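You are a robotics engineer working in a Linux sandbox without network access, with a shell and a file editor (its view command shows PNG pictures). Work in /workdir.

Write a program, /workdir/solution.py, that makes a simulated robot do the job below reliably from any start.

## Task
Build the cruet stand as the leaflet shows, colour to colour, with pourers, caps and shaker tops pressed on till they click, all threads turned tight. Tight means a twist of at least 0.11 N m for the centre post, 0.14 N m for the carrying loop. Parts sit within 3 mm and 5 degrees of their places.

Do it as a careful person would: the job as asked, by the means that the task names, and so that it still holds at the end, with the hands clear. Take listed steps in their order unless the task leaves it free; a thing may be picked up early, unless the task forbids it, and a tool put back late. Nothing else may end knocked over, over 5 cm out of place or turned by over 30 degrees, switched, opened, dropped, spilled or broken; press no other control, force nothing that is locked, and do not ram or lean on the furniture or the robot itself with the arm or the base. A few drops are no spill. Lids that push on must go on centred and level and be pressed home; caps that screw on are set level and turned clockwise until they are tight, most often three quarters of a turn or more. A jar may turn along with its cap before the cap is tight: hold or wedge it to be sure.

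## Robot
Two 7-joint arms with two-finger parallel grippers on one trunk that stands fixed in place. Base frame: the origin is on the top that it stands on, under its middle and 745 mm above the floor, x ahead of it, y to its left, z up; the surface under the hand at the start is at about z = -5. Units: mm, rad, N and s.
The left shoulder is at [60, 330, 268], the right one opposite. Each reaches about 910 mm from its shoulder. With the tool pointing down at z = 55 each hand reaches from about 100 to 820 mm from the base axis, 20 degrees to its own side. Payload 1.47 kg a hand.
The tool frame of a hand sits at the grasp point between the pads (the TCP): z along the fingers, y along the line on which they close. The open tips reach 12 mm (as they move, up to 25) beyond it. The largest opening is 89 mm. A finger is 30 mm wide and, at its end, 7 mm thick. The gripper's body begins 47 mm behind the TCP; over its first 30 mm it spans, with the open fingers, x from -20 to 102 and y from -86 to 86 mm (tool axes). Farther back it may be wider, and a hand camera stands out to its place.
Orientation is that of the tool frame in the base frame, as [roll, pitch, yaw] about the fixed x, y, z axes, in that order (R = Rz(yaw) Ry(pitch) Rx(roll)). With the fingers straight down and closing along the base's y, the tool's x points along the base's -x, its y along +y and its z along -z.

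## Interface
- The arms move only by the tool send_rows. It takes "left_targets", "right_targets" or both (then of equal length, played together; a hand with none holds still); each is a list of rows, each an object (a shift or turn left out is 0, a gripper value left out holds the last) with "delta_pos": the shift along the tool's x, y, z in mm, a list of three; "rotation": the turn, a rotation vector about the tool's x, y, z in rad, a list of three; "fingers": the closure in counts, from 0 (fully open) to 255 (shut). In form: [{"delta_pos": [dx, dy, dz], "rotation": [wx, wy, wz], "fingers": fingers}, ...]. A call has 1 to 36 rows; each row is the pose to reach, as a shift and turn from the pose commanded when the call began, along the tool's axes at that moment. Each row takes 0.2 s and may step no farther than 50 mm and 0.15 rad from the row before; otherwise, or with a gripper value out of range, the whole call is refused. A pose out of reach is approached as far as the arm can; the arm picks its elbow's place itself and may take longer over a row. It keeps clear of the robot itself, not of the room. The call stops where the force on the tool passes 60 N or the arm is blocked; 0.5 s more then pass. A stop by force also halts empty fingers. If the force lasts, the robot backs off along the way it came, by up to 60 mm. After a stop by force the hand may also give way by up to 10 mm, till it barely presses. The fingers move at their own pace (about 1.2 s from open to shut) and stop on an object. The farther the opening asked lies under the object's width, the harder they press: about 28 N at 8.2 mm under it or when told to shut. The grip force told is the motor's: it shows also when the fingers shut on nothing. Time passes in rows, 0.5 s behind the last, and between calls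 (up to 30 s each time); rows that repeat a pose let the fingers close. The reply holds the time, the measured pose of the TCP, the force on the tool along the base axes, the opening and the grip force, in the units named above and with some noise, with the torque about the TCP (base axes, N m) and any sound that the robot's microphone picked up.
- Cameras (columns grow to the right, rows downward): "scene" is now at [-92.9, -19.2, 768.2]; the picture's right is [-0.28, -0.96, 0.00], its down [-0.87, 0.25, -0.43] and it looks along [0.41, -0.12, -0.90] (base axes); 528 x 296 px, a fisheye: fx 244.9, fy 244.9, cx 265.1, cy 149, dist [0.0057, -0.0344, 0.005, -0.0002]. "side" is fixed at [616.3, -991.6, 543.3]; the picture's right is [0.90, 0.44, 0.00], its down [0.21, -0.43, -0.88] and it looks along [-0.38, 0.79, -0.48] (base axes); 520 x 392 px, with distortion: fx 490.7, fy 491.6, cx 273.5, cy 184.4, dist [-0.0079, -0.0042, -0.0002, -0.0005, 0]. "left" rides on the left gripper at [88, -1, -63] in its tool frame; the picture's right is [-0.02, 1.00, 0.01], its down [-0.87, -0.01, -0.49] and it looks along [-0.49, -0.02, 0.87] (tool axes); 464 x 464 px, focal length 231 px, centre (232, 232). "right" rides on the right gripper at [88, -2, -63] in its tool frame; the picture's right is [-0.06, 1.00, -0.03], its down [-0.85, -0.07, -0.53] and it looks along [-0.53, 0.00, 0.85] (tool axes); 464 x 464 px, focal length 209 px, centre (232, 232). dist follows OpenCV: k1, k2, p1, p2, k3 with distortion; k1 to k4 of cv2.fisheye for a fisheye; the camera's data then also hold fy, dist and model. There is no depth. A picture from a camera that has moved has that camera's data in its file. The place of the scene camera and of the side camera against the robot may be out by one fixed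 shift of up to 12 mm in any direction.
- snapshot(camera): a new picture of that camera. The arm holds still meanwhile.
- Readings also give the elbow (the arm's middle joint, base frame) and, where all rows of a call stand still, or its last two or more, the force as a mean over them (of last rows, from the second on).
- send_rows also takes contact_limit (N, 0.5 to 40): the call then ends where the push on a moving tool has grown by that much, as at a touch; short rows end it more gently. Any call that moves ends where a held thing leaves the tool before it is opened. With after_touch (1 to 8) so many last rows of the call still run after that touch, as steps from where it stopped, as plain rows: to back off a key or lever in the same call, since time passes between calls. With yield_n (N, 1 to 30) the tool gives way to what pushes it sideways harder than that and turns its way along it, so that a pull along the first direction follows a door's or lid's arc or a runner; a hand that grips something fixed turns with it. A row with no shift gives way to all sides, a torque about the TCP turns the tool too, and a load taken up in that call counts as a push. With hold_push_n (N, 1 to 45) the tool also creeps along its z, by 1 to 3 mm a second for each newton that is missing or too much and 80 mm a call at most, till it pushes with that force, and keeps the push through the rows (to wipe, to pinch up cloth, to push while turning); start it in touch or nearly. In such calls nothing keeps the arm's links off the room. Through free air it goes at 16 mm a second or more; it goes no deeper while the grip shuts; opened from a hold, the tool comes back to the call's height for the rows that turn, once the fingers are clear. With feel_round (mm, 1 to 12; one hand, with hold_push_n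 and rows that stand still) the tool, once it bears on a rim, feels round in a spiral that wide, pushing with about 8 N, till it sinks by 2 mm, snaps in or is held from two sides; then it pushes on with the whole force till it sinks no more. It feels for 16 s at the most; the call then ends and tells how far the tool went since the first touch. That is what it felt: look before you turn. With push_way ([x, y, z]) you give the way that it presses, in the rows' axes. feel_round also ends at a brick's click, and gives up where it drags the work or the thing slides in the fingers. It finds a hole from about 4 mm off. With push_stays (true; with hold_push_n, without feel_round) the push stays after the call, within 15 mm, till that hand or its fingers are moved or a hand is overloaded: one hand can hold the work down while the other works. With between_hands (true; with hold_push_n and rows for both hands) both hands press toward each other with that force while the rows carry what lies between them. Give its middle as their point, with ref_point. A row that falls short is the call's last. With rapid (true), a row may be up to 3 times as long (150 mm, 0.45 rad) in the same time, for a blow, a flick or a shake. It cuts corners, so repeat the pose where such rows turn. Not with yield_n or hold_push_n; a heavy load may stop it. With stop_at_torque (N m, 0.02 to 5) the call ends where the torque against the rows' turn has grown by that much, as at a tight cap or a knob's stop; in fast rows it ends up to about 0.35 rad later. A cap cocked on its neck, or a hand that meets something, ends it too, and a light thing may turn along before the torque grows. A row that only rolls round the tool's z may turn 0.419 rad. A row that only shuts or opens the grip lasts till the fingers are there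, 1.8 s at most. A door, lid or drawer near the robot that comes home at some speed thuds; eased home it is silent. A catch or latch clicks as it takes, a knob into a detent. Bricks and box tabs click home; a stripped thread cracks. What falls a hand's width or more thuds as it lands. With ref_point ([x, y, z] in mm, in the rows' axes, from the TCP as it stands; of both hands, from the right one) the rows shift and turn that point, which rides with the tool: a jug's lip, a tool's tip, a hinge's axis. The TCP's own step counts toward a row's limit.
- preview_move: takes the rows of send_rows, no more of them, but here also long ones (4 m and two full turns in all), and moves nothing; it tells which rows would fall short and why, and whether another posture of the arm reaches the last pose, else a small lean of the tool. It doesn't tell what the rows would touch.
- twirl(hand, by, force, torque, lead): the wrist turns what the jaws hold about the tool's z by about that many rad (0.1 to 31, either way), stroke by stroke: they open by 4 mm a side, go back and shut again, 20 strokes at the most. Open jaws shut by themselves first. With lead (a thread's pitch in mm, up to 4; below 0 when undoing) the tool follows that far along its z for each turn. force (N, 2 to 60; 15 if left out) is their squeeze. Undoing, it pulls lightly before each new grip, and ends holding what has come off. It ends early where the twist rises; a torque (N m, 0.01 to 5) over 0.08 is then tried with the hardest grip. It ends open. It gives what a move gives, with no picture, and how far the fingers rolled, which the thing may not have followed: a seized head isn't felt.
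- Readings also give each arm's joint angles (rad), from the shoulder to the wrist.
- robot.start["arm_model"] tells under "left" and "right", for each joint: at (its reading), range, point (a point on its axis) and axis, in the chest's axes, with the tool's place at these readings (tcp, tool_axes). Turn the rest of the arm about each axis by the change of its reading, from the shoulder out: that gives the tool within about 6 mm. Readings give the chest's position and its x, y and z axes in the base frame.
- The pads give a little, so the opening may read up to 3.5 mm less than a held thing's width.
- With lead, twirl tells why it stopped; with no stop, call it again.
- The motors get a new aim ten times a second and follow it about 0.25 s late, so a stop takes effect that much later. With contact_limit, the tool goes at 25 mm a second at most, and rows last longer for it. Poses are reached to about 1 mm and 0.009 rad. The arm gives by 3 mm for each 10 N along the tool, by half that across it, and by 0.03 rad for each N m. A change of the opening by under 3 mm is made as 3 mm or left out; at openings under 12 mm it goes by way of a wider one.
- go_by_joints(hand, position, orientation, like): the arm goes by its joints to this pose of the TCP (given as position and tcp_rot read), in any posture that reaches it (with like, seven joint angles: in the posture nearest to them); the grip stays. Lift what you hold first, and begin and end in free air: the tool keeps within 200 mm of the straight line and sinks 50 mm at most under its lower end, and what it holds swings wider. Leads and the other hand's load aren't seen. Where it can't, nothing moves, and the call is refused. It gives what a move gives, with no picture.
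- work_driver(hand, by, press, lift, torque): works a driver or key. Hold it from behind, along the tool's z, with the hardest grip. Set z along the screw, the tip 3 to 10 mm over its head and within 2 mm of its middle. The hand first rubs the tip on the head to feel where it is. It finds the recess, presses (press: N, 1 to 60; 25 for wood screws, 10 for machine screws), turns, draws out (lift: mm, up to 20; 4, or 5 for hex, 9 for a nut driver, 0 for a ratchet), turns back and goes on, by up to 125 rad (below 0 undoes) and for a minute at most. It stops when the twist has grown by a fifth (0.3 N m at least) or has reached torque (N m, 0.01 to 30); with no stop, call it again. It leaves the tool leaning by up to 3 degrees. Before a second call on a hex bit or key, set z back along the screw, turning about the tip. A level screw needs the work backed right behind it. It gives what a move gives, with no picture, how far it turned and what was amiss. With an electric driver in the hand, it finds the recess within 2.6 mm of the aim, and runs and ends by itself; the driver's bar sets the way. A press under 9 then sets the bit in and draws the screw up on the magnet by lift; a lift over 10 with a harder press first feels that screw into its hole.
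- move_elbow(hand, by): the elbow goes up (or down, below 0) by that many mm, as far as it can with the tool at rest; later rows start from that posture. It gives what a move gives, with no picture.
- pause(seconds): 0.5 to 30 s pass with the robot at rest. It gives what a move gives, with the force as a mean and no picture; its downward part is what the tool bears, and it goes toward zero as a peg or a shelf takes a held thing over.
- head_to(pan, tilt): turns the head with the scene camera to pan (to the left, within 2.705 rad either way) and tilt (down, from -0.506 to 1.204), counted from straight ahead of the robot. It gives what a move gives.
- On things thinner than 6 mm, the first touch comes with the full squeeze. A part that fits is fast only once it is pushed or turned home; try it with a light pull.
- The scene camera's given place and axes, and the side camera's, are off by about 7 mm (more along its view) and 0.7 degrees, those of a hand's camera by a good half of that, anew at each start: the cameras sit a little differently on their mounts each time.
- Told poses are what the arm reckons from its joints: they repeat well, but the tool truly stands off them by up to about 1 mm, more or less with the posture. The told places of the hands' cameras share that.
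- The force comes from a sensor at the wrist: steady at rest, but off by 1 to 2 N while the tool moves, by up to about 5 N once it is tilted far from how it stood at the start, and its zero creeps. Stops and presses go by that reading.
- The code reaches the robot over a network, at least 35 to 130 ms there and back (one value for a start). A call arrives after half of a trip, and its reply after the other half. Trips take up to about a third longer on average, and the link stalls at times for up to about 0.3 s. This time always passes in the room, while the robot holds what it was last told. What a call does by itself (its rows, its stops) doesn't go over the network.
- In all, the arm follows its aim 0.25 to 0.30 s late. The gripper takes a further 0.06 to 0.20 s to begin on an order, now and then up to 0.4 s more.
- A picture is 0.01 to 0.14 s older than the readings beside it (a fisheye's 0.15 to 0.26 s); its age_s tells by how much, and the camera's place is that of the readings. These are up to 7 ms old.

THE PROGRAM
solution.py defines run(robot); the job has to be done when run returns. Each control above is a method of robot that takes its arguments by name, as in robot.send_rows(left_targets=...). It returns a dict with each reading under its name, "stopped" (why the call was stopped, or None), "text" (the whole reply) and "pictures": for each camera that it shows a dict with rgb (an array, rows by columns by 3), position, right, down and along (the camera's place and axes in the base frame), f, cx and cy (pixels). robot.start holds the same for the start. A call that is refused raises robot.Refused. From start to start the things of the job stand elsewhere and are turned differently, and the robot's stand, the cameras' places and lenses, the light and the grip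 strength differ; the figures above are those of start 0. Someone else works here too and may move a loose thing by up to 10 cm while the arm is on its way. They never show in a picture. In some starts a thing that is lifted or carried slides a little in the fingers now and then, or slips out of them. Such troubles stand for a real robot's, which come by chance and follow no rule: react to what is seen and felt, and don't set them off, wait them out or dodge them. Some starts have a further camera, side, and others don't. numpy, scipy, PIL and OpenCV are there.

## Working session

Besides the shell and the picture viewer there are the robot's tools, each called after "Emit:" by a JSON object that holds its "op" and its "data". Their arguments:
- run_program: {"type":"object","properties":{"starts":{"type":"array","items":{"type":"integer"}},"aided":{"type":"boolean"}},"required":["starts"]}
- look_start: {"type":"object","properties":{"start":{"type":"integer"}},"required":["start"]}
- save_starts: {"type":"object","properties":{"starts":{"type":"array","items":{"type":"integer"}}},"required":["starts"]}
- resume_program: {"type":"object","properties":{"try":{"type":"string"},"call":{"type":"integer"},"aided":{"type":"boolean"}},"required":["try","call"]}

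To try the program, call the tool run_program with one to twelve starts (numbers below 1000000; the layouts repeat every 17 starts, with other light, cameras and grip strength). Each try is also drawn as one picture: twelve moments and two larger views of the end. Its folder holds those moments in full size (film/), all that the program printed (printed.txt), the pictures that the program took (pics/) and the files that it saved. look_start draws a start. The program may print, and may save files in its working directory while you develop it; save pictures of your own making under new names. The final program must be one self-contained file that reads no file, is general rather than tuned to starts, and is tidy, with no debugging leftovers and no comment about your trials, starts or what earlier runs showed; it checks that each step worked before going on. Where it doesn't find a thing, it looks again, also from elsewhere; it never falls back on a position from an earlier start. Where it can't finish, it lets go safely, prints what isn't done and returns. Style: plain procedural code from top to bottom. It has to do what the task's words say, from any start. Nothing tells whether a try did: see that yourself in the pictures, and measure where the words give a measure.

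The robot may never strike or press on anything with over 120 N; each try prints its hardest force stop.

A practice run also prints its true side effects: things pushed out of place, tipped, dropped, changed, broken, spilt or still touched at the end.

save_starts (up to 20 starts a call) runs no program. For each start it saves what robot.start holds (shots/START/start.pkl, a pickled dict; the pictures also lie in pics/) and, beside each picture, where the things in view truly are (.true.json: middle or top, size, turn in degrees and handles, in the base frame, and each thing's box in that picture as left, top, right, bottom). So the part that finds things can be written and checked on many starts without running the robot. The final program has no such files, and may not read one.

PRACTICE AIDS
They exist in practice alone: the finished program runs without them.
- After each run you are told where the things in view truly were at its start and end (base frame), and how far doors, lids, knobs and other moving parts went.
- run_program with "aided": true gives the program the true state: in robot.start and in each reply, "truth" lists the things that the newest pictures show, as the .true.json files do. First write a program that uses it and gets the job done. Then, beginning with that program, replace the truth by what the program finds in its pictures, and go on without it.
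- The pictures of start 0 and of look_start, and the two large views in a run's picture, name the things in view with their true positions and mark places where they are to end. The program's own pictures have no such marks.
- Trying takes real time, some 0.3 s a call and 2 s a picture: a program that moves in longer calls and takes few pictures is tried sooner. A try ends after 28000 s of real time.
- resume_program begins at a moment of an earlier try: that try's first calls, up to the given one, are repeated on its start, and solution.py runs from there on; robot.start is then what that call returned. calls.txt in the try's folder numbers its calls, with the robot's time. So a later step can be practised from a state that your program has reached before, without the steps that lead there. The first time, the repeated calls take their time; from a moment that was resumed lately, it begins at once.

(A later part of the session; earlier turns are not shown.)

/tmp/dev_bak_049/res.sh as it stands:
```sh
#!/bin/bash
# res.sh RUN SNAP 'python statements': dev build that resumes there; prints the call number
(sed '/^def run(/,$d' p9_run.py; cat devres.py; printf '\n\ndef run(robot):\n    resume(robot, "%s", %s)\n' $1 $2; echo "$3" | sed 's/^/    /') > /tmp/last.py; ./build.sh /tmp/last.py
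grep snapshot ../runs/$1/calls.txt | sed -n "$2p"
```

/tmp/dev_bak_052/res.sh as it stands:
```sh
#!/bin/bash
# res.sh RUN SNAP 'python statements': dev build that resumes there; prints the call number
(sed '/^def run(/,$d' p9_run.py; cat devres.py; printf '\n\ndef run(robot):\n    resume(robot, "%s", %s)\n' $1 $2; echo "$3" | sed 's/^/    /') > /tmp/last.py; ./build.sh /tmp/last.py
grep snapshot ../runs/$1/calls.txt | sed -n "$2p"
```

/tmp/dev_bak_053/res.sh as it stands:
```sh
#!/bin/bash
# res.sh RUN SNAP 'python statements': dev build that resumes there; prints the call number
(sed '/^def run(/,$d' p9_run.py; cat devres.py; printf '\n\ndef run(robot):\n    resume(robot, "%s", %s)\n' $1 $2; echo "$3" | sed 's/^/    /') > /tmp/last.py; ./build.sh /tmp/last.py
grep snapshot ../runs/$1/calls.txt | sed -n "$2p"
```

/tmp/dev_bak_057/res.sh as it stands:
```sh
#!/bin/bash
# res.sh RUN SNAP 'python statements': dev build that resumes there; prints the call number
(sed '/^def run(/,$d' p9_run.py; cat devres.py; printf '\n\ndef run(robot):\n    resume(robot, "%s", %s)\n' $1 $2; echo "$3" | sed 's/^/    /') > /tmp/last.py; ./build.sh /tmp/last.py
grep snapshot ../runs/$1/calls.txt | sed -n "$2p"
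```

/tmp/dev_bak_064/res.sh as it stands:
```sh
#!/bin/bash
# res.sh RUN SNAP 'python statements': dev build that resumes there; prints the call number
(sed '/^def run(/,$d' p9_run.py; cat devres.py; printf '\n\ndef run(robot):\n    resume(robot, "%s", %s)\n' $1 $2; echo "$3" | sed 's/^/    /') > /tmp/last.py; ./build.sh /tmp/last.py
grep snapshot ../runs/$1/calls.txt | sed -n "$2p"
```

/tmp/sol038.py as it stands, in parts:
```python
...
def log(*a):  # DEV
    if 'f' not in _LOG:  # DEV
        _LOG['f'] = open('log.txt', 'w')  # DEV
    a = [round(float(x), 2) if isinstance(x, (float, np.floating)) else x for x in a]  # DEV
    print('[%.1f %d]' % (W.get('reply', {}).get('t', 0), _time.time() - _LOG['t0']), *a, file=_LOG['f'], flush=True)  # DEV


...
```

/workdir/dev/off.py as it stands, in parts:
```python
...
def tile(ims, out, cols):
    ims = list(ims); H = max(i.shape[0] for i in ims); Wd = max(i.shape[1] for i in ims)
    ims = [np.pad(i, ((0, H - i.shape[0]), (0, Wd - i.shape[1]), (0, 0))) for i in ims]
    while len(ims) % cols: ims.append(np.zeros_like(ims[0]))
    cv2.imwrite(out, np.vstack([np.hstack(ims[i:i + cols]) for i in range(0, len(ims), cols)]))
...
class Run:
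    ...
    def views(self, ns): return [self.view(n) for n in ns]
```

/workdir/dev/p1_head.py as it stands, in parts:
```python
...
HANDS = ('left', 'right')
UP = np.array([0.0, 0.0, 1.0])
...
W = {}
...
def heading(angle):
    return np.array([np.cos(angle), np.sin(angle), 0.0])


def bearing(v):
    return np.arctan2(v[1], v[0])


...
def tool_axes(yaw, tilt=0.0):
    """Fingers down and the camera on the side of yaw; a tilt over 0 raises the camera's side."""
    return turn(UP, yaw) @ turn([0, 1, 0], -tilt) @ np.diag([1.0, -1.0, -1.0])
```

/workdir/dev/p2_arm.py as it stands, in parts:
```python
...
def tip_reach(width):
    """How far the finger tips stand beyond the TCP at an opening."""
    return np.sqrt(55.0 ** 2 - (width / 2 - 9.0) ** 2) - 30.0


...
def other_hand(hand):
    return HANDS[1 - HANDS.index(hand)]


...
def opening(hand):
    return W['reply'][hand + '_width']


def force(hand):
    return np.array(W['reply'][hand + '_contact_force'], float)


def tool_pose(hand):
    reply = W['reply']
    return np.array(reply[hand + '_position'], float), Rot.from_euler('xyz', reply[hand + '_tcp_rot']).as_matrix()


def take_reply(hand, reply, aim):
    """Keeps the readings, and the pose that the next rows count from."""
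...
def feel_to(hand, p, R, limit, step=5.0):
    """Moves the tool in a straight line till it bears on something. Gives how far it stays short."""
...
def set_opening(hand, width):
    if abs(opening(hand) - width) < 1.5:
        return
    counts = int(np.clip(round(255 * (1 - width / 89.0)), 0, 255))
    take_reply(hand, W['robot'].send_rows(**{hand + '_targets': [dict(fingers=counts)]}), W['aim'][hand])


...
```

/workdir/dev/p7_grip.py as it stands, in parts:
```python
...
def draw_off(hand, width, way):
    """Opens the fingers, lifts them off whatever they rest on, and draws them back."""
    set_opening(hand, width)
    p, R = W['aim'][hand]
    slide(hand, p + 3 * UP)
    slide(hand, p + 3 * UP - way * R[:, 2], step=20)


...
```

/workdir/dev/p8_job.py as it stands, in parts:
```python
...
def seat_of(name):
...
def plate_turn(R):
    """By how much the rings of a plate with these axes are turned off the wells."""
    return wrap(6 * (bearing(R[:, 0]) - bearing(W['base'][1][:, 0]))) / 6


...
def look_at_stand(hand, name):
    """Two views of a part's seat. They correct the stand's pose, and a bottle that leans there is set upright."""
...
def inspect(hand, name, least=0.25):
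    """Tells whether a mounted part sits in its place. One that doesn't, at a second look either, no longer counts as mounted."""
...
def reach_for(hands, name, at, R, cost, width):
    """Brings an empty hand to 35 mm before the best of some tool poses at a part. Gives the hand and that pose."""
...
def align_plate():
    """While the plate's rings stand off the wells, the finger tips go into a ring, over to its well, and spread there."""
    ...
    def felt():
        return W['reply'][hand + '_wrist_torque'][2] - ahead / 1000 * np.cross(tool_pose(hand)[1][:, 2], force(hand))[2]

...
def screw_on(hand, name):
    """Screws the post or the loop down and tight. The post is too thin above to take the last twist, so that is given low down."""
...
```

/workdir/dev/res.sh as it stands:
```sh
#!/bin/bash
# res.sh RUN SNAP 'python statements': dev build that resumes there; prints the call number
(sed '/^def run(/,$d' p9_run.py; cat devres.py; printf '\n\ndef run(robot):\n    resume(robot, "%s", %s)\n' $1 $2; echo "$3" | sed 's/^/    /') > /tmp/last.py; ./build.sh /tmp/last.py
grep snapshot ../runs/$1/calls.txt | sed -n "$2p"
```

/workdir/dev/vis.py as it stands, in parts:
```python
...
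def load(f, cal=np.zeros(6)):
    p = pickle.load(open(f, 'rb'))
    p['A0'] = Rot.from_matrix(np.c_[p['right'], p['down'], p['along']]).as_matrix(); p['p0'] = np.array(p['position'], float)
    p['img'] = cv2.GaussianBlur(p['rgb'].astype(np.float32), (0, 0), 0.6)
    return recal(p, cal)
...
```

```bash
cd /workdir/dev; cut -c1-170 ../runs/067_start506/log.txt | grep -v "snap \|w 88"
```

```text
[639.0 796] base 0.57 [ 0.06  0.13 -0.86] 4.87
[639.0 797] plate 0.73 [ 0.43  0.89 29.84] -108.04
[642.5 800]    . left [284.1 226.1 215. ] e [ 0.11 -0.34 -0.28] F [ 0.7  0.8 -0.5] T [-0.08  0.04  0.02] w 42.0 0.1
[644.1 801]    . left [289.  205.2  95.8] e [-0.56  0.12 -0.29] F [ 0.5  0.9 -0.5] T [-0.09  0.02  0.03] w 42.0 0.2
[644.1 801] EXP 0.12 10 left [[-0.29 -0.95  0.12]
 [-0.88  0.31  0.37]
 [-0.39  0.   -0.92]]
[646.2 803]    . left [293.8 218.1  63.5] e [ 0.02  0.06 -0.35] F [ 0.5  0.7 -0.5] T [-0.06  0.01  0.02] w 42.0 0.0
[647.6 806]    . left [295.  220.3  67.5] e [1.22 2.26 3.65] F [ 1.1 10.9 13. ] T [ 0.15 -0.05  0.08] w 22.8 27.8
[648.7 809]    . left [293.8 219.9  67.7] e None F [4.3 7.8 6.6] T [ 0.21 -0.05  0.25] w 22.8 28.5
[649.8 813]    . left [293.1 219.7  67.6] e None F [4.6 6.7 9.8] T [ 0.21 -0.06  0.4 ] w 22.8 28.2
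[650.8 817]    . left [291.5 219.9  67.7] e None F [4.3 4.3 9.4] T [ 0.17 -0.09  0.42] w 22.8 28.0
[651.9 821]    . left [289.7 220.1  67.5] e None F [4.6 4.7 9.1] T [ 0.13 -0.06  0.47] w 22.8 28.1
[653.7 826]    . left [289.7 220.2  67.7] e [0.  0.1 0.2] F [ 0.6  0.9 -0.8] T [-0.08  0.02  0.01] w 47.6 0.0
[654.6 827]    . left [287.1 220.5  66.6] e [-2.6  0.4 -3.9] F [ 0.4  0.8 -0.2] T [-0.1   0.    0.01] w 47.6 0.0
[655.6 827]    . left [280.2 209.   98.6] e [-3.77  1.55 -4.03] F [ 0.1  0.8 -0.8] T [-0.06 -0.03 -0.01] w 47.6 0.1
[657.8 830]    . left [284.4 226.2 215.6] e [ 0.13 -0.17  0.4 ] F [ 0.6  0.8 -0.6] T [-0.08  0.02  0.01] w 47.6 0.0
[659.4 831]    . left [345.1 278.1 380.5] e [-0.12  0.44  0.5 ] F [ 0.5  0.8 -0.6] T [-0.12  0.03  0.  ] w 47.6 0.0
[661.3 833]    . left [369.  373.9 109.8] e [ 0.13  0.4  -0.12] F [ 0.6  0.8 -0.7] T [-0.13  0.03 -0.02] w 47.6 0.1
[666.5 838] base 0.49 [-0.97 -2.42 -0.91] 4.16
[666.5 839] plate 0.7 [ 0.81  0.63 29.89] -112.7
[669.4 841]    . left [284.3 226.7 215. ] e [ 0.26  0.13 -0.28] F [ 0.4  0.8 -0.5] T [-0.09  0.    0.  ] w 42.0 0.1
[671.1 842]    . left [338.4 248.4 380.8] e [0.24 0.32 0.8 ] F [ 0.5  0.9 -0.3] T [-0.13  0.03  0.  ] w 42.0 0.0
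[673.0 844]    . left [386.  283.5  95.8] e [-0.93 -0.02 -0.29] F [-0.2  1.  -0.5] T [-0.13 -0.02  0.07] w 42.0 0.1
[673.0 844] EXP 0.12 10 left [[ 0.91  0.13 -0.39]
 [ 0.12 -0.99 -0.05]
 [-0.39  0.   -0.92]]
[675.0 847]    . left [372.6 282.1  63.3] e [-0.81  0.31 -0.55] F [ 0.3  0.9 -0.5] T [-0.13  0.04  0.05] w 42.0 0.1
[676.5 851]    . left [371.  281.3  64.5] e [-2.41 -0.49  0.65] F [-3.9 -1.9  3.1] T [-0.15  0.19  0.28] w 28.3 27.3
[677.5 854]    . left [373.1 280.   64.4] e None F [-4.1  1.2  9.3] T [-0.2   0.31  0.43] w 28.3 27.8
[678.6 857]    . left [373.1 279.   64. ] e None F [-4.5  3.1 11.4] T [-0.19  0.41  0.55] w 28.3 27.9
[679.7 860]    . left [373.3 277.4  64.2] e None F [-3.8  3.2  8.6] T [-0.14  0.34  0.54] w 28.3 27.9
[680.7 862]    . left [374.5 275.3  64.6] e None F [-0.5  2.1  6.8] T [-0.18  0.32  0.47] w 28.3 28.0
[683.1 868]    . left [374.5 275.3  64.9] e [0.  0.  0.3] F [ 0.3  0.6 -0.4] T [-0.08  0.02  0.04] w 46.4 0.0
[683.9 868]    . left [373.7 274.8  64. ] e [-0.8 -0.5 -3.6] F [ 0.3  0.9 -0.4] T [-0.11  0.01  0.05] w 46.4 0.1
[685.0 869]    . left [387.2 274.5  96.7] e [-1.02 -1.17 -3.1 ] F [ 0.4  0.8 -0.5] T [-0.11  0.04  0.04] w 46.4 0.0
[687.1 871]    . left [311.  329.8 214.7] e [-0.47 -0.32 -0.58] F [ 0.4  0.7 -0.5] T [-0.12 -0.01 -0.02] w 46.4 0.1
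[692.5 877] base 0.51 [ 4.07  1.08 -0.62] 1.2
[692.5 878] plate 0.74 [ 0.49 -0.18 30.02] -119.18
[695.8 880]    . left [311.6 160.7 109.8] e [ 0.13  0.24 -0.12] F [ 0.2  0.9 -0.6] T [-0.01 -0.02  0.02] w 41.6 0.1
[698.2 882]    . left [352.6 285.  380.3] e [0.03 0.45 0.3 ] F [ 0.6  0.8 -0.5] T [-0.11  0.04  0.  ] w 41.6 0.1
[700.0 884]    . left [352.7 339.5  95.6] e [-0.01 -0.44 -0.49] F [ 0.5  1.  -0.3] T [-0.15  0.04  0.01] w 41.6 0.3
[700.0 884] EXP -0.01 10 left [[ 0.45  0.87 -0.19]
 [ 0.8  -0.49 -0.34]
 [-0.39  0.   -0.92]]
[702.0 885]    . left [345.4 328.2  63.7] e [-0.67  0.16 -0.15] F [ 0.4  0.8 -0.1] T [-0.11  0.01  0.  ] w 41.6 0.0
[703.5 889]    . left [344.6 325.3  67.3] e [-1.47 -2.74  3.45] F [-5.3 -6.7 12.6] T [-0.35  0.2   0.  ] w 22.8 27.8
[704.5 892]    . left [344.6 325.4  67.4] e None F [-4.8 -7.2  8.6] T [-0.32  0.11  0.02] w 22.8 28.5
[705.6 894]    . left [344.6 325.5  67.3] e None F [-4.2 -6.3 10.3] T [-0.41  0.14 -0.09] w 22.8 28.1
[706.6 897]    . left [344.6 325.6  67.3] e None F [-4.1 -6.2 10.1] T [-0.37  0.15 -0.08] w 22.8 27.8
[707.7 901]    . left [344.6 325.8  67.1] e None F [-3.9 -6.1 10.2] T [-0.25  0.27 -0.15] w 22.8 27.7
[709.6 904]    . left [344.6 325.7  67.5] e [ 0.  -0.1  0.4] F [ 0.6  0.8 -0.7] T [-0.15  0.05 -0.02] w 47.6 0.1
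[710.5 905]    . left [345.  328.7  67.3] e [ 0.4  2.9 -2.8] F [ 0.6  1.2 -0.4] T [-0.17  0.05 -0.01] w 47.6 0.1
[711.6 906]    . left [351.4 340.4 100. ] e [ 0.    2.45 -2.21] F [ 0.2  0.9 -0.4] T [-0.14  0.    0.01] w 47.6 0.1
[713.3 907]    . left [345.2 279.8 380.5] e [-0.44 -0.21  0.5 ] F [ 0.2  0.9 -0.5] T [-0.13 -0.02 -0.01] w 47.6 0.0
[715.8 909]    . left [258.5 176.3 109.5] e [-0.6  -0.37 -0.42] F [ 0.5  0.9 -0.9] T [ 0.   -0.04 -0.01] w 47.6 0.0
[721.2 915] base 0.56 [ 0.26  1.11 -0.48] 1.13
[721.2 916] plate 0.73 [ 0.47 -0.2  29.8 ] -119.19
[724.0 918]    . left [315.5 331.  215. ] e [-0.03 -0.2  -0.28] F [ 0.5  0.6 -0.4] T [-0.1   0.   -0.04] w 42.0 0.0
[725.6 919]    . left [353.1 341.4  96.3] e [0.13 0.38 0.21] F [ 0.7  1.2 -0.2] T [-0.17  0.05 -0.01] w 42.0 0.1
[725.6 919] EXP -0.12 10 left [[ 0.45  0.87 -0.19]
 [ 0.8  -0.49 -0.34]
 [-0.39  0.   -0.92]]
[727.7 921]    . left [345.9 329.7  63.5] e [-0.42  0.58 -0.35] F [ 0.8  0.8 -0.5] T [-0.13  0.07 -0.02] w 42.0 0.0
[729.1 924]    . left [344.9 326.3  67.2] e [-1.42 -2.82  3.35] F [-5.2 -6.8 11.9] T [-0.39  0.2  -0.01] w 22.8 28.3
[730.2 927]    . left [343.7 326.7  67.3] e None F [-4.2 -5.7  7.8] T [-0.39  0.08 -0.15] w 22.8 28.0
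[731.3 930]    . left [342.5 327.8  67.4] e None F [-3.8 -7.5 10.6] T [-0.42  0.17 -0.12] w 22.8 27.8
[732.3 933]    . left [340.7 328.6  67.4] e None F [-3.7 -6.2 10.4] T [-0.38  0.17 -0.16] w 22.8 27.6
[733.4 937]    . left [339.1 329.5  67.4] e None F [-2.6 -6.5  9.6] T [-0.44  0.17 -0.12] w 22.8 28.0
[735.2 941]    . left [339.1 329.4  67.7] e [ 0.  -0.1  0.3] F [ 0.5  1.  -0.5] T [-0.16  0.03 -0.02] w 47.6 0.0
[736.1 942]    . left [340.3 332.2  67.7] e [ 1.2  2.7 -2.7] F [ 0.6  0.8 -0.2] T [-0.12  0.03 -0.02] w 47.6 0.0
[737.1 942]    . left [345.4 345.1  99.6] e [ 0.98  2.88 -2.97] F [0.6 0.8 0.2] T [-0.1   0.03 -0.03] w 47.6 0.0
[738.9 944]    . left [346.5 284.1 380.6] e [ 0.15 -0.1   0.6 ] F [ 0.7  0.9 -0.3] T [-0.12  0.06 -0.01] w 47.6 0.0
[741.3 946]    . left [258.9 177.1 109.7] e [-0.46 -0.68 -0.22] F [ 0.4  0.9 -0.5] T [-0.03 -0.03 -0.01] w 47.6 0.0
[746.6 951] base 0.57 [ 0.32  0.89 -0.28] 1.02
[746.6 952] plate 0.71 [ 0.41 -0.35 30.12] -112.9
[749.7 954]    . left [315.5 331.9 215.4] e [-0.3  -0.41  0.12] F [ 0.7  0.8 -0.4] T [-0.13  0.05 -0.04] w 0.0 20.3
[751.6 956]    . left [376.3 320.8  99.8] e [ 0.23 -0.31  0.3 ] F [ 0.6  0.8 -0.2] T [-0.12  0.05  0.01] w 0.0 20.4
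[753.6 958]    . left [368.3 315.7  65.6] e [-0.86 -0.18  0.01] F [ 0.7  0.9 -0.6] T [-0.13  0.07  0.01] w 0.0 20.1
[755.3 960]    . left [374.  308.7  65.7] e [-0.21 -0.51  0.11] F [ 0.5  0.9 -0.5] T [-0.15  0.04  0.02] w 0.0 20.4
[756.7 962]    . left [373.4 308.8  65.8] e [-0.81 -0.41  0.21] F [-1.8  0.4  0.8] T [-0.14  0.09 -0.01] w 24.1 0.2
[758.2 965]    . left [374.7 309.3  65.3] e [ 0.49  0.09 -0.29] F [ 0.4  0.8 -0.5] T [-0.13  0.02  0.01] w 0.0 23.0
[759.0 966]    . left [374.6 309.2  68.7] e [ 0.39 -0.01  0.11] F [ 0.9  0.9 -0.8] T [-0.14  0.12  0.01] w 0.0 22.6
[760.1 967]    . left [380.7 314.6 102.4] e [-0.42  0.17 -0.1 ] F [ 0.9  0.5 -0.2] T [-0.07  0.1   0.  ] w 0.0 22.9
[762.0 969]    . left [346.4 283.2 380.4] e [-0.34 -0.41 -0.37] F [ 0.4  1.  -0.9] T [-0.14  0.03  0.  ] w 0.0 22.7
[764.4 971]    . left [259.2 178.5 109.4] e [-0.48 -0.17 -0.52] F [ 0.2  0.7 -0.3] T [-0.05 -0.03 -0.01] w 0.0 22.8
[770.1 977] base 0.55 [ 0.04 -0.14 -0.37] 1.15
[770.1 978] plate 0.72 [ 0.41 -0.16 29.9 ] -118.71
```

```bash
cd /workdir/dev; cat > /tmp/exp.py <<'E'
def report(tag):
    t = W['reply'].get('truth') or []
    print(tag, 'turn %.1f' % np.degrees(plate_turn(W['parts']['plate']['R'])), 'base', W['base'][0], '%.1f' % np.degrees(bearing(W['base'][1][:, 0])), [(x['name'][-5:], x['yaw']) for x in t if any(k in str(x.get('name')) for k in ('post', 'loop', 'plate', 'sleeve'))])
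    log('EXP', tag)
def ease(by):
    part = W['parts']['loop']
    yaws = bearing(part['R'][:, 1]) + np.array([0, np.pi])
    R = np.array([tool_axes(yaw) for yaw in yaws])
    hand, at, R = reach_for(HANDS, 'loop', np.tile(part['p'] + 47 * UP, (len(R), 1)), R, 0 * yaws, 53)
    if feel_to(hand, at, R, 5) < 4:
        set_opening(hand, 0)
        for k in range(4):
            down = -W['aim'][hand][1][2]
            rows = [dict(rotation=(-down * by / 4 * (k + 1) / 3).tolist()) for k in range(3)]
            take_reply(hand, W['robot'].send_rows(**{hand + '_targets': rows}, hold_push_n=14, push_way=down.tolist()), None)
    draw_off(hand, 53, 70)
for h in HANDS: W['aim'][h] = tool_pose(h); W['trail'][h] = []
W['base'] = (np.array([312.38, 275.62, W['base'][0][2]]), W['base'][1])
print(inspect('left', 'loop')); report('start')
for k in range(3):
    ease(0.8); inspect('left', 'loop'); report('eased')
    align_plate(); report('aligned')
    print(screw_on('left', 'loop'), inspect('left', 'loop')); report('tight')
E
./res.sh 066_start506 63 "$(cat /tmp/exp.py)"
```

```text
unused: ['_copy', 'survey', 'build']
318 625.4 s snapshot
```

Emit:
{"op": "resume_program", "data": {"try": "065_start506", "call": 329, "aided": true}}

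```text
start 506: the program ran to its end; ended at 859 s after 157 calls; force stops 0; side effects: none; picture: runs/068_start506/film.png
truly, at the start (base frame, mm): ring plate middle [442.0, 616.0, 12.0], turned -41.0 degrees; wooden sleeve middle [524.0, 105.0, 44.0], turned -11.0 degrees; soy cruet middle [304.0, 564.0, 50.0], turned -2.0 degrees; vinegar cruet middle [442.0, 101.0, 50.0], turned 89.0 degrees; chilli cruet middle [455.0, 43.0, 50.0], turned -142.0 degrees; sesame cruet middle [507.0, -149.0, 50.0], turned 136.0 degrees; pepper shaker middle [335.0, 44.0, 38.0], turned 61.0 degrees; spice shaker middle [281.0, 708.0, 38.0], turned -162.0 degrees; centre post middle [340.0, 449.0, 71.0], turned 104.0 degrees; carrying loop middle [498.0, 379.0, 8.0], turned 72.0 degrees; black pourer middle [256.0, -165.0, 12.0], turned -158.0 degrees; black spout cap middle [99.0, 565.0, 1.0], turned -172.0 degrees; blue pourer middle [173.0, 453.0, 12.0], turned 93.0 degrees; blue spout cap middle [173.0, -89.0, 1.0], turned -69.0 degrees; red pourer middle [230.0, 27.0, 12.0], turned 136.0 degrees; red spout cap middle [33.0, 567.0, 1.0], turned -86.0 degrees
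truly, at the end (base frame, mm): ring plate middle [315.0, 276.0, 51.0], turned 162.0 degrees; wooden sleeve middle [315.0, 275.0, 102.0], turned 37.0 degrees; soy cruet middle [305.0, 564.0, 50.0], turned -2.0 degrees; vinegar cruet middle [443.0, 101.0, 50.0], turned 89.0 degrees; chilli cruet middle [455.0, 42.0, 50.0], turned -142.0 degrees; sesame cruet middle [507.0, -149.0, 50.0], turned 136.0 degrees; pepper shaker middle [336.0, 43.0, 38.0], turned 61.0 degrees; spice shaker middle [281.0, 708.0, 38.0], turned -162.0 degrees; centre post middle [315.0, 275.0, 83.0], turned 13.0 degrees; carrying loop middle [315.0, 275.0, 175.0], turned -43.0 degrees; black pourer middle [255.0, -163.0, 12.0], turned 118.0 degrees; black spout cap middle [99.0, 565.0, 1.0], turned -172.0 degrees; blue pourer middle [171.0, 453.0, 12.0], turned -177.0 degrees; blue spout cap middle [173.0, -89.0, 1.0], turned -69.0 degrees; red pourer middle [228.0, 25.0, 12.0], turned -129.0 degrees; red spout cap middle [33.0, 567.0, 1.0], turned -86.0 degrees
True
start turn 7.0 base [312.42 275.81  16.88] 5.0 [('plate', 162.0), ('leeve', 37.0), (' post', 13.0), (' loop', -33.0)]
eased turn -7.9 base [312.88 275.64  16.88] 5.1 [('plate', -153.0), ('leeve', 82.0), (' post', 59.0), (' loop', 8.0)]
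aligned turn -0.7 base [312.61 275.36  16.88] 5.0 [('plate', -146.0), ('leeve', 89.0), (' post', 66.0), (' loop', 15.0)]
True True
tight turn 7.0 base [313.56 275.99  16.88] 4.9 [('plate', 162.0), ('leeve', 37.0), (' post', 13.0), (' loop', -38.0)]
eased turn 1.6 base [314.   275.37  16.88] 4.9 [('plate', -144.0), ('leeve', 91.0), (' post', 68.0), (' loop', 17.0)]
aligned turn 1.6 base [314.   275.37  16.88] 4.9 [('plate', -144.0), ('leeve', 91.0), (' post', 68.0), (' loop', 17.0)]
True True
tight turn 6.9 base [314.67 275.77  16.88] 4.9 [('plate', 162.0), ('leeve', 37.0), (' post', 13.0), (' loop', -39.0)]
eased turn -8.4 base [314.93 275.2   16.88] 5.1 [('plate', -153.0), ('leeve', 82.0), (' post', 58.0), (' loop', 4.0)]
aligned turn -0.2 base [314.46 275.28  16.88] 5.0 [('plate', -145.0), ('leeve', 90.0), (' post', 66.0), (' loop', 12.0)]
True True
tight turn 7.0 base [315.6  275.6   16.88] 4.7 [('plate', 162.0), ('leeve', 37.0), (' post', 13.0), (' loop', -43.0)]
```

```bash
cd /workdir/dev; cat > /tmp/exp0.py <<'E'
def report(tag):
    t = W['reply'].get('truth') or []
    print(tag, 'turn %.1f' % np.degrees(plate_turn(W['parts']['plate']['R'])), 'base', W['base'][0], '%.1f' % np.degrees(bearing(W['base'][1][:, 0])), [(x['name'][-5:], x['yaw'], x['tilt']) for x in t if any(k in str(x.get('name')) for k in ('post', 'loop', 'plate', 'sleeve'))])
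    log('EXP', tag)
def grip_turn(angles, push):
    plate = W['parts']['plate']; hand = 'left'
    yaws = np.tile(bearing(plate['R'][:, 0]) + np.arange(6) * np.pi / 3, 2)
    R = np.array([tool_axes(yaw, tilt) for yaw, tilt in zip(yaws, np.repeat([-0.25, -0.4], 6))])
    tips = np.r_[plate['p'][:2], seat_of('plate')[2] - 6] + [49 * heading(yaw) for yaw in yaws]
    hand, at, R = reach_for((hand, other_hand(hand)), 'plate', tips - tip_reach(29) * R[:, :, 2], R, np.repeat([0, 2], 6), 42)
    if not hand: print('no hand'); return
    if feel_to(hand, at, R, 4) < 2:
        def about(): return W['reply'][hand + '_wrist_torque'][2] + np.cross(tool_pose(hand)[0] - plate['p'], force(hand))[2] / 1000
        idle = about(); felt = []
        set_opening(hand, 0); felt.append(about() - idle)
        for angle in angles:
            down = -W['aim'][hand][1][2]
            rows = [dict(rotation=(down * angle * (k + 1) / 2).tolist()) for k in range(2)]
            take_reply(hand, W['robot'].send_rows(**{hand + '_targets': rows}, hold_push_n=push, push_way=down.tolist(), ref_point=((plate['p'] - tool_pose(hand)[0]) @ tool_pose(hand)[1]).tolist()), None)
            felt.append(about() - idle)
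        print('   opening', opening(hand), 'torques', np.array(felt))
    draw_off(hand, 47, 35)
    look_at_stand(hand, 'plate')
for h in HANDS: W['aim'][h] = tool_pose(h); W['trail'][h] = []
W['base'] = (np.array([312.38, 275.62, W['base'][0][2]]), W['base'][1])
inspect('left', 'loop'); report('start')
E
cat /tmp/exp0.py - > /tmp/exp.py <<'E'
grip_turn([0.001], 10); report('gripped')
align_plate(); report('old align')
grip_turn([0.02] * 3, 10); report('cw 3.4')
align_plate(); report('old align')
grip_turn([-0.02] * 4, 10); report('ccw 4.6')
align_plate(); report('old align')
print(screw_on('left', 'loop'), inspect('left', 'loop')); report('tight')
E
./res.sh 066_start506 63 "$(cat /tmp/exp.py)"
```

```text
unused: ['build', '_copy', 'survey']
318 625.4 s snapshot
```

Emit:
{"op": "resume_program", "data": {"try": "065_start506", "call": 329, "aided": true}}

```text
start 506: the program ran to its end; ended at 951 s after 211 calls; force stops 0; side effects: none; picture: runs/069_start506/film.png
truly, at the start (base frame, mm): ring plate middle [442.0, 616.0, 12.0], turned -41.0 degrees; wooden sleeve middle [524.0, 105.0, 44.0], turned -11.0 degrees; soy cruet middle [304.0, 564.0, 50.0], turned -2.0 degrees; vinegar cruet middle [442.0, 101.0, 50.0], turned 89.0 degrees; chilli cruet middle [455.0, 43.0, 50.0], turned -142.0 degrees; sesame cruet middle [507.0, -149.0, 50.0], turned 136.0 degrees; pepper shaker middle [335.0, 44.0, 38.0], turned 61.0 degrees; spice shaker middle [281.0, 708.0, 38.0], turned -162.0 degrees; centre post middle [340.0, 449.0, 71.0], turned 104.0 degrees; carrying loop middle [498.0, 379.0, 8.0], turned 72.0 degrees; black pourer middle [256.0, -165.0, 12.0], turned -158.0 degrees; black spout cap middle [99.0, 565.0, 1.0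], turned -172.0 degrees; blue pourer middle [173.0, 453.0, 12.0], turned 93.0 degrees; blue spout cap middle [173.0, -89.0, 1.0], turned -69.0 degrees; red pourer middle [230.0, 27.0, 12.0], turned 136.0 degrees; red spout cap middle [33.0, 567.0, 1.0], turned -86.0 degrees
truly, at the end (base frame, mm): ring plate middle [332.0, 261.0, 51.0], turned 147.0 degrees; wooden sleeve middle [331.0, 260.0, 102.0], turned 22.0 degrees; soy cruet middle [304.0, 564.0, 50.0], turned -2.0 degrees; vinegar cruet middle [443.0, 101.0, 50.0], turned 89.0 degrees; chilli cruet middle [455.0, 43.0, 50.0], turned -142.0 degrees; sesame cruet middle [507.0, -149.0, 50.0], turned 136.0 degrees; pepper shaker middle [335.0, 44.0, 38.0], turned 61.0 degrees; spice shaker middle [281.0, 708.0, 38.0], turned -162.0 degrees; centre post middle [332.0, 261.0, 83.0], turned 2.0 degrees; carrying loop middle [332.0, 261.0, 175.0], turned -54.0 degrees; black pourer middle [255.0, -163.0, 12.0], turned 118.0 degrees; black spout cap middle [99.0, 565.0, 1.0], turned -172.0 degrees; blue pourer middle [171.0, 453.0, 12.0], turned -177.0 degrees; blue spout cap middle [173.0, -89.0, 1.0], turned -69.0 degrees; red pourer middle [228.0, 25.0, 12.0], turned -129.0 degrees; red spout cap middle [33.0, 567.0, 1.0], turned -86.0 degrees
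start turn 6.9 base [312.38 275.63  16.88] 5.0 [('plate', 162.0, 0), ('leeve', 37.0, 0), (' post', 13.0, 0), (' loop', -33.0, 0)]
   opening 27.6 torques [0.22 0.2 ]
gripped turn 6.6 base [312.2  275.57  16.88] 4.9 [('plate', 162.0, 0), ('leeve', 36.0, 0), (' post', 13.0, 0), (' loop', -34.0, 0)]
old align turn 6.0 base [323.59 267.7   16.88] -0.9 [('plate', 155.0, 0), ('leeve', 30.0, 0), (' post', 7.0, 0), (' loop', -40.0, 0)]
   opening 29.6 torques [0.13 0.59 0.63 0.6 ]
cw 3.4 turn 3.1 base [323.47 267.7   16.88] -0.8 [('plate', 152.0, 0), ('leeve', 27.0, 0), (' post', 7.0, 0), (' loop', -42.0, 0)]
old align turn 2.9 base [327.34 263.85  16.88] -3.3 [('plate', 150.0, 0), ('leeve', 25.0, 0), (' post', 5.0, 0), (' loop', -44.0, 0)]
   opening 29.2 torques [ 0.06 -0.09 -0.07 -0.09 -0.11]
ccw 4.6 turn 6.9 base [327.4  264.12  16.88] -3.5 [('plate', 153.0, 0), ('leeve', 29.0, 0), (' post', 9.0, 0), (' loop', -41.0, 0)]
old align turn 2.7 base [331.58 261.21  16.88] -5.9 [('plate', 147.0, 0), ('leeve', 22.0, 0), (' post', 2.0, 0), (' loop', -47.0, 0)]
True True
tight turn 3.0 base [332.32 260.93  16.88] -6.5 [('plate', 147.0, 0), ('leeve', 22.0, 0), (' post', 2.0, 0), (' loop', -54.0, 0)]
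```

```bash
cd /workdir/dev; sed '/^W\[.base.\] = /d; s/hand = .left./hand = "right"/; s/inspect(.left., /inspect("right", /' /tmp/exp0.py > /tmp/exp1.py; cat /tmp/exp1.py - > /tmp/exp.py <<'E'
align_plate(); report('old align')
print(screw_on('right', 'loop'), inspect('right', 'loop')); report('tight')
grip_turn([0.02] * 4, 10); report('cw 4.6')
grip_turn([-0.02] * 4, 10); report('ccw 4.6')
print(inspect('right', 'loop'), screw_on('right', 'loop'), inspect('right', 'loop')); report('tight')
E
./res.sh 064_start454 60 "$(cat /tmp/exp.py)"; grep -n "== loop 0" -A125 ../runs/064_start454/log.txt | cut -c1-190 | tail -92 | head -80
cat > u4.py <<'E'
import pickle,sys
for d in sys.argv[1:]:
    f=open('/workdir/runs/'+d+'/views.pkl','rb'); last=None; n=0; print('#',d)
    while True:
        try: m=pickle.load(f)
        except EOFError: break
        n+=1
        if 'sleeve' not in m['state']['mounted']: continue
        t={x['name'][-5:]:x['yaw'] for x in m['truth'] or [] if any(k in x['name'] for k in ('post','loop','plate','sleeve'))}
        if len(t)==4 and t!=last: print(n,m['state']['mounted'][-1],t); last=t
E
python u4.py 031_start122 031_start100 031_start117 030_start72
```

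```text
unused: ['_copy', 'build', 'survey']
289 604.5 s snapshot
294-[406.2 808]    . right [ 343.5 -155.4  157.8] e [ 0.16  0.18 12.34] F [-0.4  0.5 -0.3] T [ 0.12  0.05 -0.08] w 25.9 27.9 stopped in row 5 (right hand): the force on the tool changed by a
295-[407.3 810]    . right [ 343.5 -155.5  157.8] e [ 0.16  0.08 12.34] F [-0.4  0.7 -0.4] T [ 0.1   0.02 -0.09] w 25.9 28.0 stopped in row 2 (right hand): the force on the tool changed by a
296-[407.3 810] poke 0 0 6.34 [0. 0. 0.]
297-[409.2 812]    . right [ 343.5 -155.5  157.8] e [0. 0. 0.] F [-0.5  0.5 -0.7] T [ 0.09  0.03 -0.06] w 33.9 0.1
298-[410.1 813]    . right [ 343.5 -155.6  160.7] e [ 0.  -0.1 -0.1] F [-0.7  0.5 -1.1] T [ 0.14  0.04 -0.09] w 33.9 0.1
299-[411.2 813]    . right [ 357.  -187.5  168.8] e [-0.08 -0.78 -0.11] F [-0.7  0.5 -1. ] T [ 0.11  0.02 -0.09] w 33.9 0.0
300-[411.2 814]    snap 58 right
301-[411.2 814] left loop 0.46 0.2
302-[412.7 815]    . right [ 356.9 -187.1  168.8] e [-0.18 -0.38 -0.11] F [-0.8  0.6 -1.2] T [ 0.14  0.04 -0.09] w 53.2 0.0
303-[414.5 816]    . right [ 350.8 -170.6  380.3] e [-0.18  0.35  0.3 ] F [-0.4  0.7 -1.4] T [0.09 0.12 0.  ] w 53.2 0.1
304-[416.4 817]    . right [ 333.7 -133.8  235.5] e [-0.17  0.07 -0.37] F [-0.3 -0.4 -0.1] T [ 0.07 -0.04 -0.01] w 53.2 0.1
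305-[418.6 818]    . right [ 333.8 -133.5  200.9] e [-0.07  0.37  0.03] F [-0.2 -0.3  0.3] T [ 0.05 -0.02 -0.02] w 53.2 0.1
306-[419.4 819]    . right [ 333.9 -133.5  201.2] e [ 0.1 -0.   0.3] F [-0.1 -0.1  0.1] T [ 0.03  0.   -0.01] w 53.2 0.0
307-[421.4 821]    . right [ 334.  -133.9  201.1] e [ 0.2 -0.4  0.2] F [ 0.5 -2.4  0. ] T [ 0.03 -0.06 -0.02] w 6.6 27.9
308-[425.7 829]    . right [ 334.3 -133.4  200.5] e None F [-0.1 -3.7  3.7] T [0.02 0.   0.  ] w 6.6 27.8
309-[427.9 831]    . right [ 334.3 -133.3  200.6] e [0.  0.1 0.1] F [-0.2 -0.1  0.4] T [ 0.03 -0.03 -0.02] w 53.2 0.1
310-[432.0 834]    . right [ 334.1 -133.6  201. ] e [ 0.15 -0.35  0.1 ] F [-0.4 -0.3  0. ] T [ 0.05 -0.06 -0.03] w 53.2 0.0
311-[434.0 836]    . right [ 334.2 -133.7  200.8] e [ 0.25 -0.45 -0.1 ] F [-0.1 -0.5  0.1] T [ 0.03 -0.08 -0.02] w 6.6 27.9
312-[439.5 848]    . right [ 334.  -133.7  200.3] e None F [-0.1 -2.9  4.4] T [ 0.03 -0.03  0.  ] w 6.6 28.0
313-[441.6 851]    . right [ 333.9 -133.6  200.2] e [-0.1  0.1 -0.1] F [-0.4 -0.3  0.2] T [ 0.05 -0.05 -0.02] w 52.8 0.0
314-[445.7 853]    . right [ 333.8 -133.6  200.9] e [-0.05 -0.35 -0.  ] F [-0.3 -0.2  0.3] T [ 0.03 -0.05 -0.02] w 52.8 0.0
315-[447.6 855]    . right [ 334.1 -133.7  200.9] e [ 0.25 -0.45 -0.  ] F [ 0.6 -0.7  0.2] T [ 0.02 -0.1  -0.02] w 6.6 27.8
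316-[453.1 868]    . right [ 334.  -133.4  200.4] e None F [ 0.7 -2.9  4.5] T [ 0.06 -0.04 -0.01] w 6.6 28.2
317-[455.3 871]    . right [ 333.9 -133.3  200.3] e [-0.1  0.1 -0.1] F [-0.4 -0.1  0.3] T [ 0.02 -0.06 -0.02] w 52.8 0.0
318-[459.4 874]    . right [ 333.8 -133.   200.6] e [-0.   0.1 -0.3] F [-0.4  0.2  0.7] T [-0.02 -0.05 -0.02] w 52.8 0.0
319-[461.1 876]    . right [ 334.1 -133.3  200.5] e [ 0.3 -0.2 -0.4] F [ 0.8 -0.7  0.5] T [-0.01 -0.08 -0.02] w 6.6 27.7
320-[466.2 888]    . right [ 334.6 -133.2  199.8] e None F [-1.6 -2.3  7.1] T [ 0.03  0.06 -0.01] w 6.6 27.9
321-[468.4 891]    . right [ 334.2 -133.2  199.7] e [-0.4  0.  -0.1] F [-0.3 -0.4  0.4] T [ 0.08 -0.03 -0.02] w 53.5 0.0
322-[472.5 894]    . right [ 333.9 -133.2  201.1] e [-0.15 -0.15  0.2 ] F [-0.5 -0.2  0.6] T [ 0.04 -0.07 -0.01] w 53.5 0.1
323-[474.6 896]    . right [ 334.2 -133.2  201.1] e [ 0.15 -0.15  0.2 ] F [ 0.3 -0.6  0.3] T [ 0.03 -0.08 -0.01] w 6.6 27.7
324-[479.5 908]    . right [ 334.3 -133.4  200.6] e None F [-2.8 -2.2  7.4] T [ 0.01  0.   -0.01] w 6.6 28.0
325-[481.6 912]    . right [ 334.  -133.2  200.5] e [-0.3  0.2 -0.1] F [-0.4 -0.1  0.5] T [ 0.03 -0.05 -0.02] w 53.2 0.0
326-[485.7 916]    . right [ 333.8 -133.1  200.5] e [-0.3   0.05 -0.4 ] F [-0.2 -0.2  0.5] T [ 0.05 -0.03 -0.01] w 53.2 0.0
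327-[487.6 919]    . right [ 334.1 -133.   200.7] e [-0.    0.15 -0.2 ] F [ 0.4 -0.6  0.6] T [ 0.06 -0.03 -0.02] w 6.6 27.9
328-[493.2 934]    . right [ 334.2 -133.1  200.2] e None F [-0.6 -1.4  4.3] T [-0.02 -0.03 -0.01] w 6.6 28.0
329-[495.3 937]    . right [ 334.2 -133.3  200.1] e [ 0.  -0.2 -0.1] F [-0.3 -0.2  0.4] T [ 0.05 -0.02 -0.02] w 53.2 0.1
330-[499.4 940]    . right [ 333.8 -133.1  201. ] e [-0.35  0.1   0.1 ] F [-0.5 -0.1  0.4] T [ 0.03 -0.06 -0.02] w 53.2 0.0
331-[501.4 943]    . right [ 334.1 -133.3  200.8] e [-0.05 -0.1  -0.1 ] F [ 0.4 -0.8  0.6] T [ 0.03 -0.12 -0.03] w 6.6 28.2
332-[506.9 954]    . right [ 334.5 -132.9  200.4] e None F [-0.1 -1.6  4.1] T [ 0.01 -0.01 -0.01] w 6.6 27.8
333-[508.6 957]    . right [ 334.6 -133.   198.4] e [ 0.1 -0.1 -2. ] F [-0.5 -0.2  0.6] T [ 0.04 -0.06 -0.02] w 53.2 0.1
334-[512.7 960]    . right [ 333.9 -133.   200.5] e [-0.45  0.   -0.4 ] F [-0.5 -0.3  0.3] T [ 0.05 -0.06 -0.02] w 53.2 0.0
335-[514.5 962]    . right [ 334.4 -133.5  200.6] e [ 0.05 -0.5  -0.3 ] F [ 0.1 -0.1  0.5] T [ 0.   -0.07 -0.03] w 6.6 27.7
336-[520.0 977]    . right [ 335.  -133.1  199.9] e None F [-2.2 -1.6  5.4] T [ 0.04  0.   -0.02] w 6.6 28.5
337-[522.1 980]    . right [ 334.8 -133.1  199.8] e [-0.2  0.  -0.1] F [-0.3  0.   0.6] T [ 0.01 -0.03 -0.03] w 53.5 0.1
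338-[526.2 983]    . right [ 334.5 -132.4  200.9] e [-0.15  0.4   0.  ] F [-0.5 -0.5  0.8] T [ 0.09 -0.06 -0.02] w 53.5 0.1
339-[528.4 985]    . right [ 334.9 -132.5  200.9] e [0.25 0.3  0.  ] F [-0.2 -0.3  0.8] T [ 0.05 -0.08 -0.02] w 6.6 28.4
340-[534.3 1001]    . right [ 334.7 -133.5  200.5] e None F [-4.8 -3.   6.1] T [ 0.07 -0.07 -0.02] w 6.6 28.0
341-[536.2 1003]    . right [ 334.7 -133.7  200.5] e [ 0.  -0.2  0. ] F [-0.7 -0.1  0.7] T [ 0.04 -0.1  -0.03] w 53.2 0.0
342-[540.4 1006]    . right [ 334.2 -133.5  200.7] e [-0.35 -0.2  -0.2 ] F [-0.7 -0.3  0.5] T [ 0.06 -0.09 -0.02] w 53.2 0.0
343-[542.3 1009]    . right [ 334.3 -133.6  200.6] e [-0.25 -0.3  -0.3 ] F [-0.1 -0.7  0.5] T [ 0.07 -0.1  -0.03] w 6.6 27.7
344-[547.0 1019]    . right [ 335.  -132.6  200.1] e None F [-1.   0.   6.5] T [0.01 0.05 0.  ] w 6.6 27.8
345-[549.2 1022]    . right [ 334.8 -132.5  200. ] e [-0.2  0.1 -0.1] F [-0.5 -0.3  0.7] T [ 0.07 -0.06 -0.02] w 53.2 0.0
346-[553.2 1025]    . right [ 335.  -132.6  200.6] e [ 0.1  0.2 -0.3] F [-0.6 -0.2  0.3] T [ 0.05 -0.08 -0.02] w 53.2 0.0
347-[555.2 1027]    . right [ 334.9 -132.6  200.5] e [ 0.   0.2 -0.4] F [-0.5 -0.2  0.5] T [ 0.06 -0.06 -0.04] w 6.6 27.8
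348-[559.9 1038]    . right [ 334.8 -133.2  199.8] e None F [-2.8 -0.9  5.2] T [ 0.09 -0.02 -0.01] w 6.6 27.8
349-[562.0 1041]    . right [ 334.8 -133.5  199.8] e [ 0.  -0.3  0. ] F [-0.3 -0.4  0.6] T [ 0.08 -0.04 -0.03] w 52.8 0.1
350-[566.1 1044]    . right [ 334.7 -133.5  201.1] e [-0.15 -0.4   0.2 ] F [-0.5 -0.4  0.3] T [ 0.09 -0.04 -0.03] w 52.8 0.1
351-[568.0 1047]    . right [ 334.7 -133.4  201. ] e [-0.15 -0.3   0.1 ] F [-0.5 -0.3  0.4] T [ 0.07 -0.06 -0.03] w 6.6 27.6
352-[572.8 1061]    . right [ 335.4 -132.5  200.7] e None F [-2.5 -0.2  4.7] T [ 0.01 -0.01 -0.01] w 6.6 27.7
353-[574.9 1064]    . right [ 335.3 -132.7  200.6] e [-0.1 -0.2 -0.1] F [-0.6 -0.2  0.3] T [ 0.04 -0.07 -0.02] w 52.8 0.1
354-[579.0 1068]    . right [ 335.6 -132.7  201.1] e [ 0.4  -0.05  0.2 ] F [-0.3 -0.2  0.5] T [ 0.04 -0.03 -0.02] w 52.8 0.0
355-[580.8 1070]    . right [ 335.4 -132.5  200.9] e [0.2  0.15 0.  ] F [-0.8  0.   0.5] T [ 0.08 -0.06 -0.03] w 6.6 27.9
356-[583.1 1078]    . right [ 335.7 -132.7  200.7] e None F [-0.8 -0.3  0.9] T [ 0.03 -0.1  -0.11] w 6.6 27.4 stopped in row 7 (right hand): the torque grew by the amount asked; the commande
357-[585.0 1081]    . right [ 335.7 -132.6  200.7] e [0.  0.1 0. ] F [-0.6 -0.1  0.6] T [ 0.03 -0.08 -0.02] w 53.2 0.0
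358-[586.9 1085]    . right [ 335.6 -132.7  200.6] e [-0.1  0.  -0.1] F [-0.6 -0.2  0.6] T [ 0.03 -0.09 -0.03] w 6.6 27.6
359-[588.1 1089]    . right [ 336.1 -132.5  200.6] e None F [-7.6 -4.9 15.1] T [-0.01  0.13  0.15] w 6.6 28.1
360-[588.1 1089] twist 0.17
361-[589.2 1093]    . right [ 336.1 -132.6  200.7] e None F [-6.8 -4.5 13.4] T [0.01 0.07 0.16] w 6.6 27.4
362-[589.2 1093] twist 0.18
363-[590.3 1097]    . right [ 336.1 -132.5  200.7] e None F [-6.5 -4.6 13.4] T [0.01 0.12 0.17] w 6.6 27.9
364-[590.3 1097] twist 0.19
365-[591.4 1103]    . right [ 336.3 -132.4  200.7] e None F [-7.5 -5.2 15.6] T [0.04 0.17 0.22] w 6.6 28.2
366-[591.4 1103] twist 0.24
367-[592.5 1108]    . right [ 336.3 -132.4  200.7] e None F [-5.6 -5.6 14.9] T [-0.01  0.1   0.25] w 6.6 28.3
368-[592.5 1108] twist 0.27
369-[594.7 1113]    . right [ 336.3 -132.5  200.7] e [ 0.  -0.1  0. ] F [-0.6 -0.2  0.5] T [ 0.04 -0.07 -0.01] w 52.8 0.1
370-[595.6 1114]    . right [ 335.1 -132.9  196.2] e [-1.2 -0.5 -7.5] F [-0.4 -0.2  0.6] T [ 0.05 -0.03 -0.01] w 52.8 0.1
371-[597.1 1116]    . right [ 335.3 -132.9  267. ] e [-1.   -0.46 -6.7 ] F [-0.5 -0.3  0.4] T [ 0.05 -0.05 -0.01] w 52.8 0.0
372-[598.9 1118]    . right [ 335.8 -118.6  380.3] e [0.33 0.11 0.3 ] F [-0.7 -0.3  0.3] T [ 0.05 -0.08 -0.02] w 52.8 0.1
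373-[600.4 1119]    . right [333.9 -85.4 223.5] e [ 0.03 -0.24 -0.15] F [0.8 0.3 1.6] T [ 0.12  0.12 -0.08] w 52.8 0.1
# 031_start122
45 sleeve {'plate': 90.0, 'leeve': -37.0, ' post': 42.0, ' loop': -163.0}
52 sleeve {'plate': 90.0, 'leeve': -37.0, ' post': 42.0, ' loop': -88.0}
53 loop {'plate': 90.0, 'leeve': -38.0, ' post': 42.0, ' loop': -109.0}
60 orange shaker {'plate': 92.0, 'leeve': -35.0, ' post': 44.0, ' loop': -106.0}
67 green shaker {'plate': 92.0, 'leeve': -35.0, ' post': 45.0, ' loop': -106.0}
74 black cruet {'plate': 94.0, 'leeve': -34.0, ' post': 46.0, ' loop': -105.0}
88 blue cruet {'plate': 94.0, 'leeve': -33.0, ' post': 46.0, ' loop': -104.0}
95 red cruet {'plate': 94.0, 'leeve': -33.0, ' post': 46.0, ' loop': -105.0}
122 blue pourer {'plate': 94.0, 'leeve': -33.0, ' post': 46.0, ' loop': -104.0}
204 orange top {'plate': 94.0, 'leeve': -34.0, ' post': 46.0, ' loop': -105.0}
# 031_start100
45 sleeve {'plate': -94.0, 'leeve': -16.0, ' post': -93.0, ' loop': 142.0}
52 sleeve {'plate': -94.0, 'leeve': -16.0, ' post': -93.0, ' loop': -139.0}
53 loop {'plate': -97.0, 'leeve': -19.0, ' post': -96.0, ' loop': -161.0}
67 green shaker {'plate': -96.0, 'leeve': -19.0, ' post': -96.0, ' loop': -160.0}
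81 yellow cruet {'plate': -96.0, 'leeve': -18.0, ' post': -95.0, ' loop': -160.0}
# 031_start117
45 sleeve {'plate': -88.0, 'leeve': -91.0, ' post': -96.0, ' loop': 142.0}
52 sleeve {'plate': -88.0, 'leeve': -91.0, ' post': -96.0, ' loop': -154.0}
53 loop {'plate': -88.0, 'leeve': -93.0, ' post': -97.0, ' loop': -172.0}
60 orange shaker {'plate': -90.0, 'leeve': -94.0, ' post': -97.0, ' loop': -173.0}
67 green shaker {'plate': -91.0, 'leeve': -95.0, ' post': -98.0, ' loop': -174.0}
74 black cruet {'plate': -92.0, 'leeve': -96.0, ' post': -98.0, ' loop': -174.0}
81 yellow cruet {'plate': -93.0, 'leeve': -98.0, ' post': -99.0, ' loop': -175.0}
84 yellow cruet {'plate': -95.0, 'leeve': -99.0, ' post': -99.0, ' loop': -177.0}
98 red cruet {'plate': -96.0, 'leeve': -100.0, ' post': -99.0, ' loop': -177.0}
267 green top {'plate': -96.0, 'leeve': -101.0, ' post': -99.0, ' loop': -177.0}
270 green top {'plate': -96.0, 'leeve': -100.0, ' post': -99.0, ' loop': -177.0}
# 030_start72
45 sleeve {'plate': -146.0, 'leeve': 105.0, ' post': -102.0, ' loop': 34.0}
52 sleeve {'plate': -146.0, 'leeve': 105.0, ' post': -102.0, ' loop': -136.0}
53 loop {'plate': -147.0, 'leeve': 103.0, ' post': -103.0, ' loop': -156.0}
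60 orange shaker {'plate': -148.0, 'leeve': 101.0, ' post': -103.0, ' loop': -157.0}
67 green shaker {'plate': -149.0, 'leeve': 101.0, ' post': -104.0, ' loop': -158.0}
95 red cruet {'plate': -149.0, 'leeve': 100.0, ' post': -104.0, ' loop': -158.0}
```

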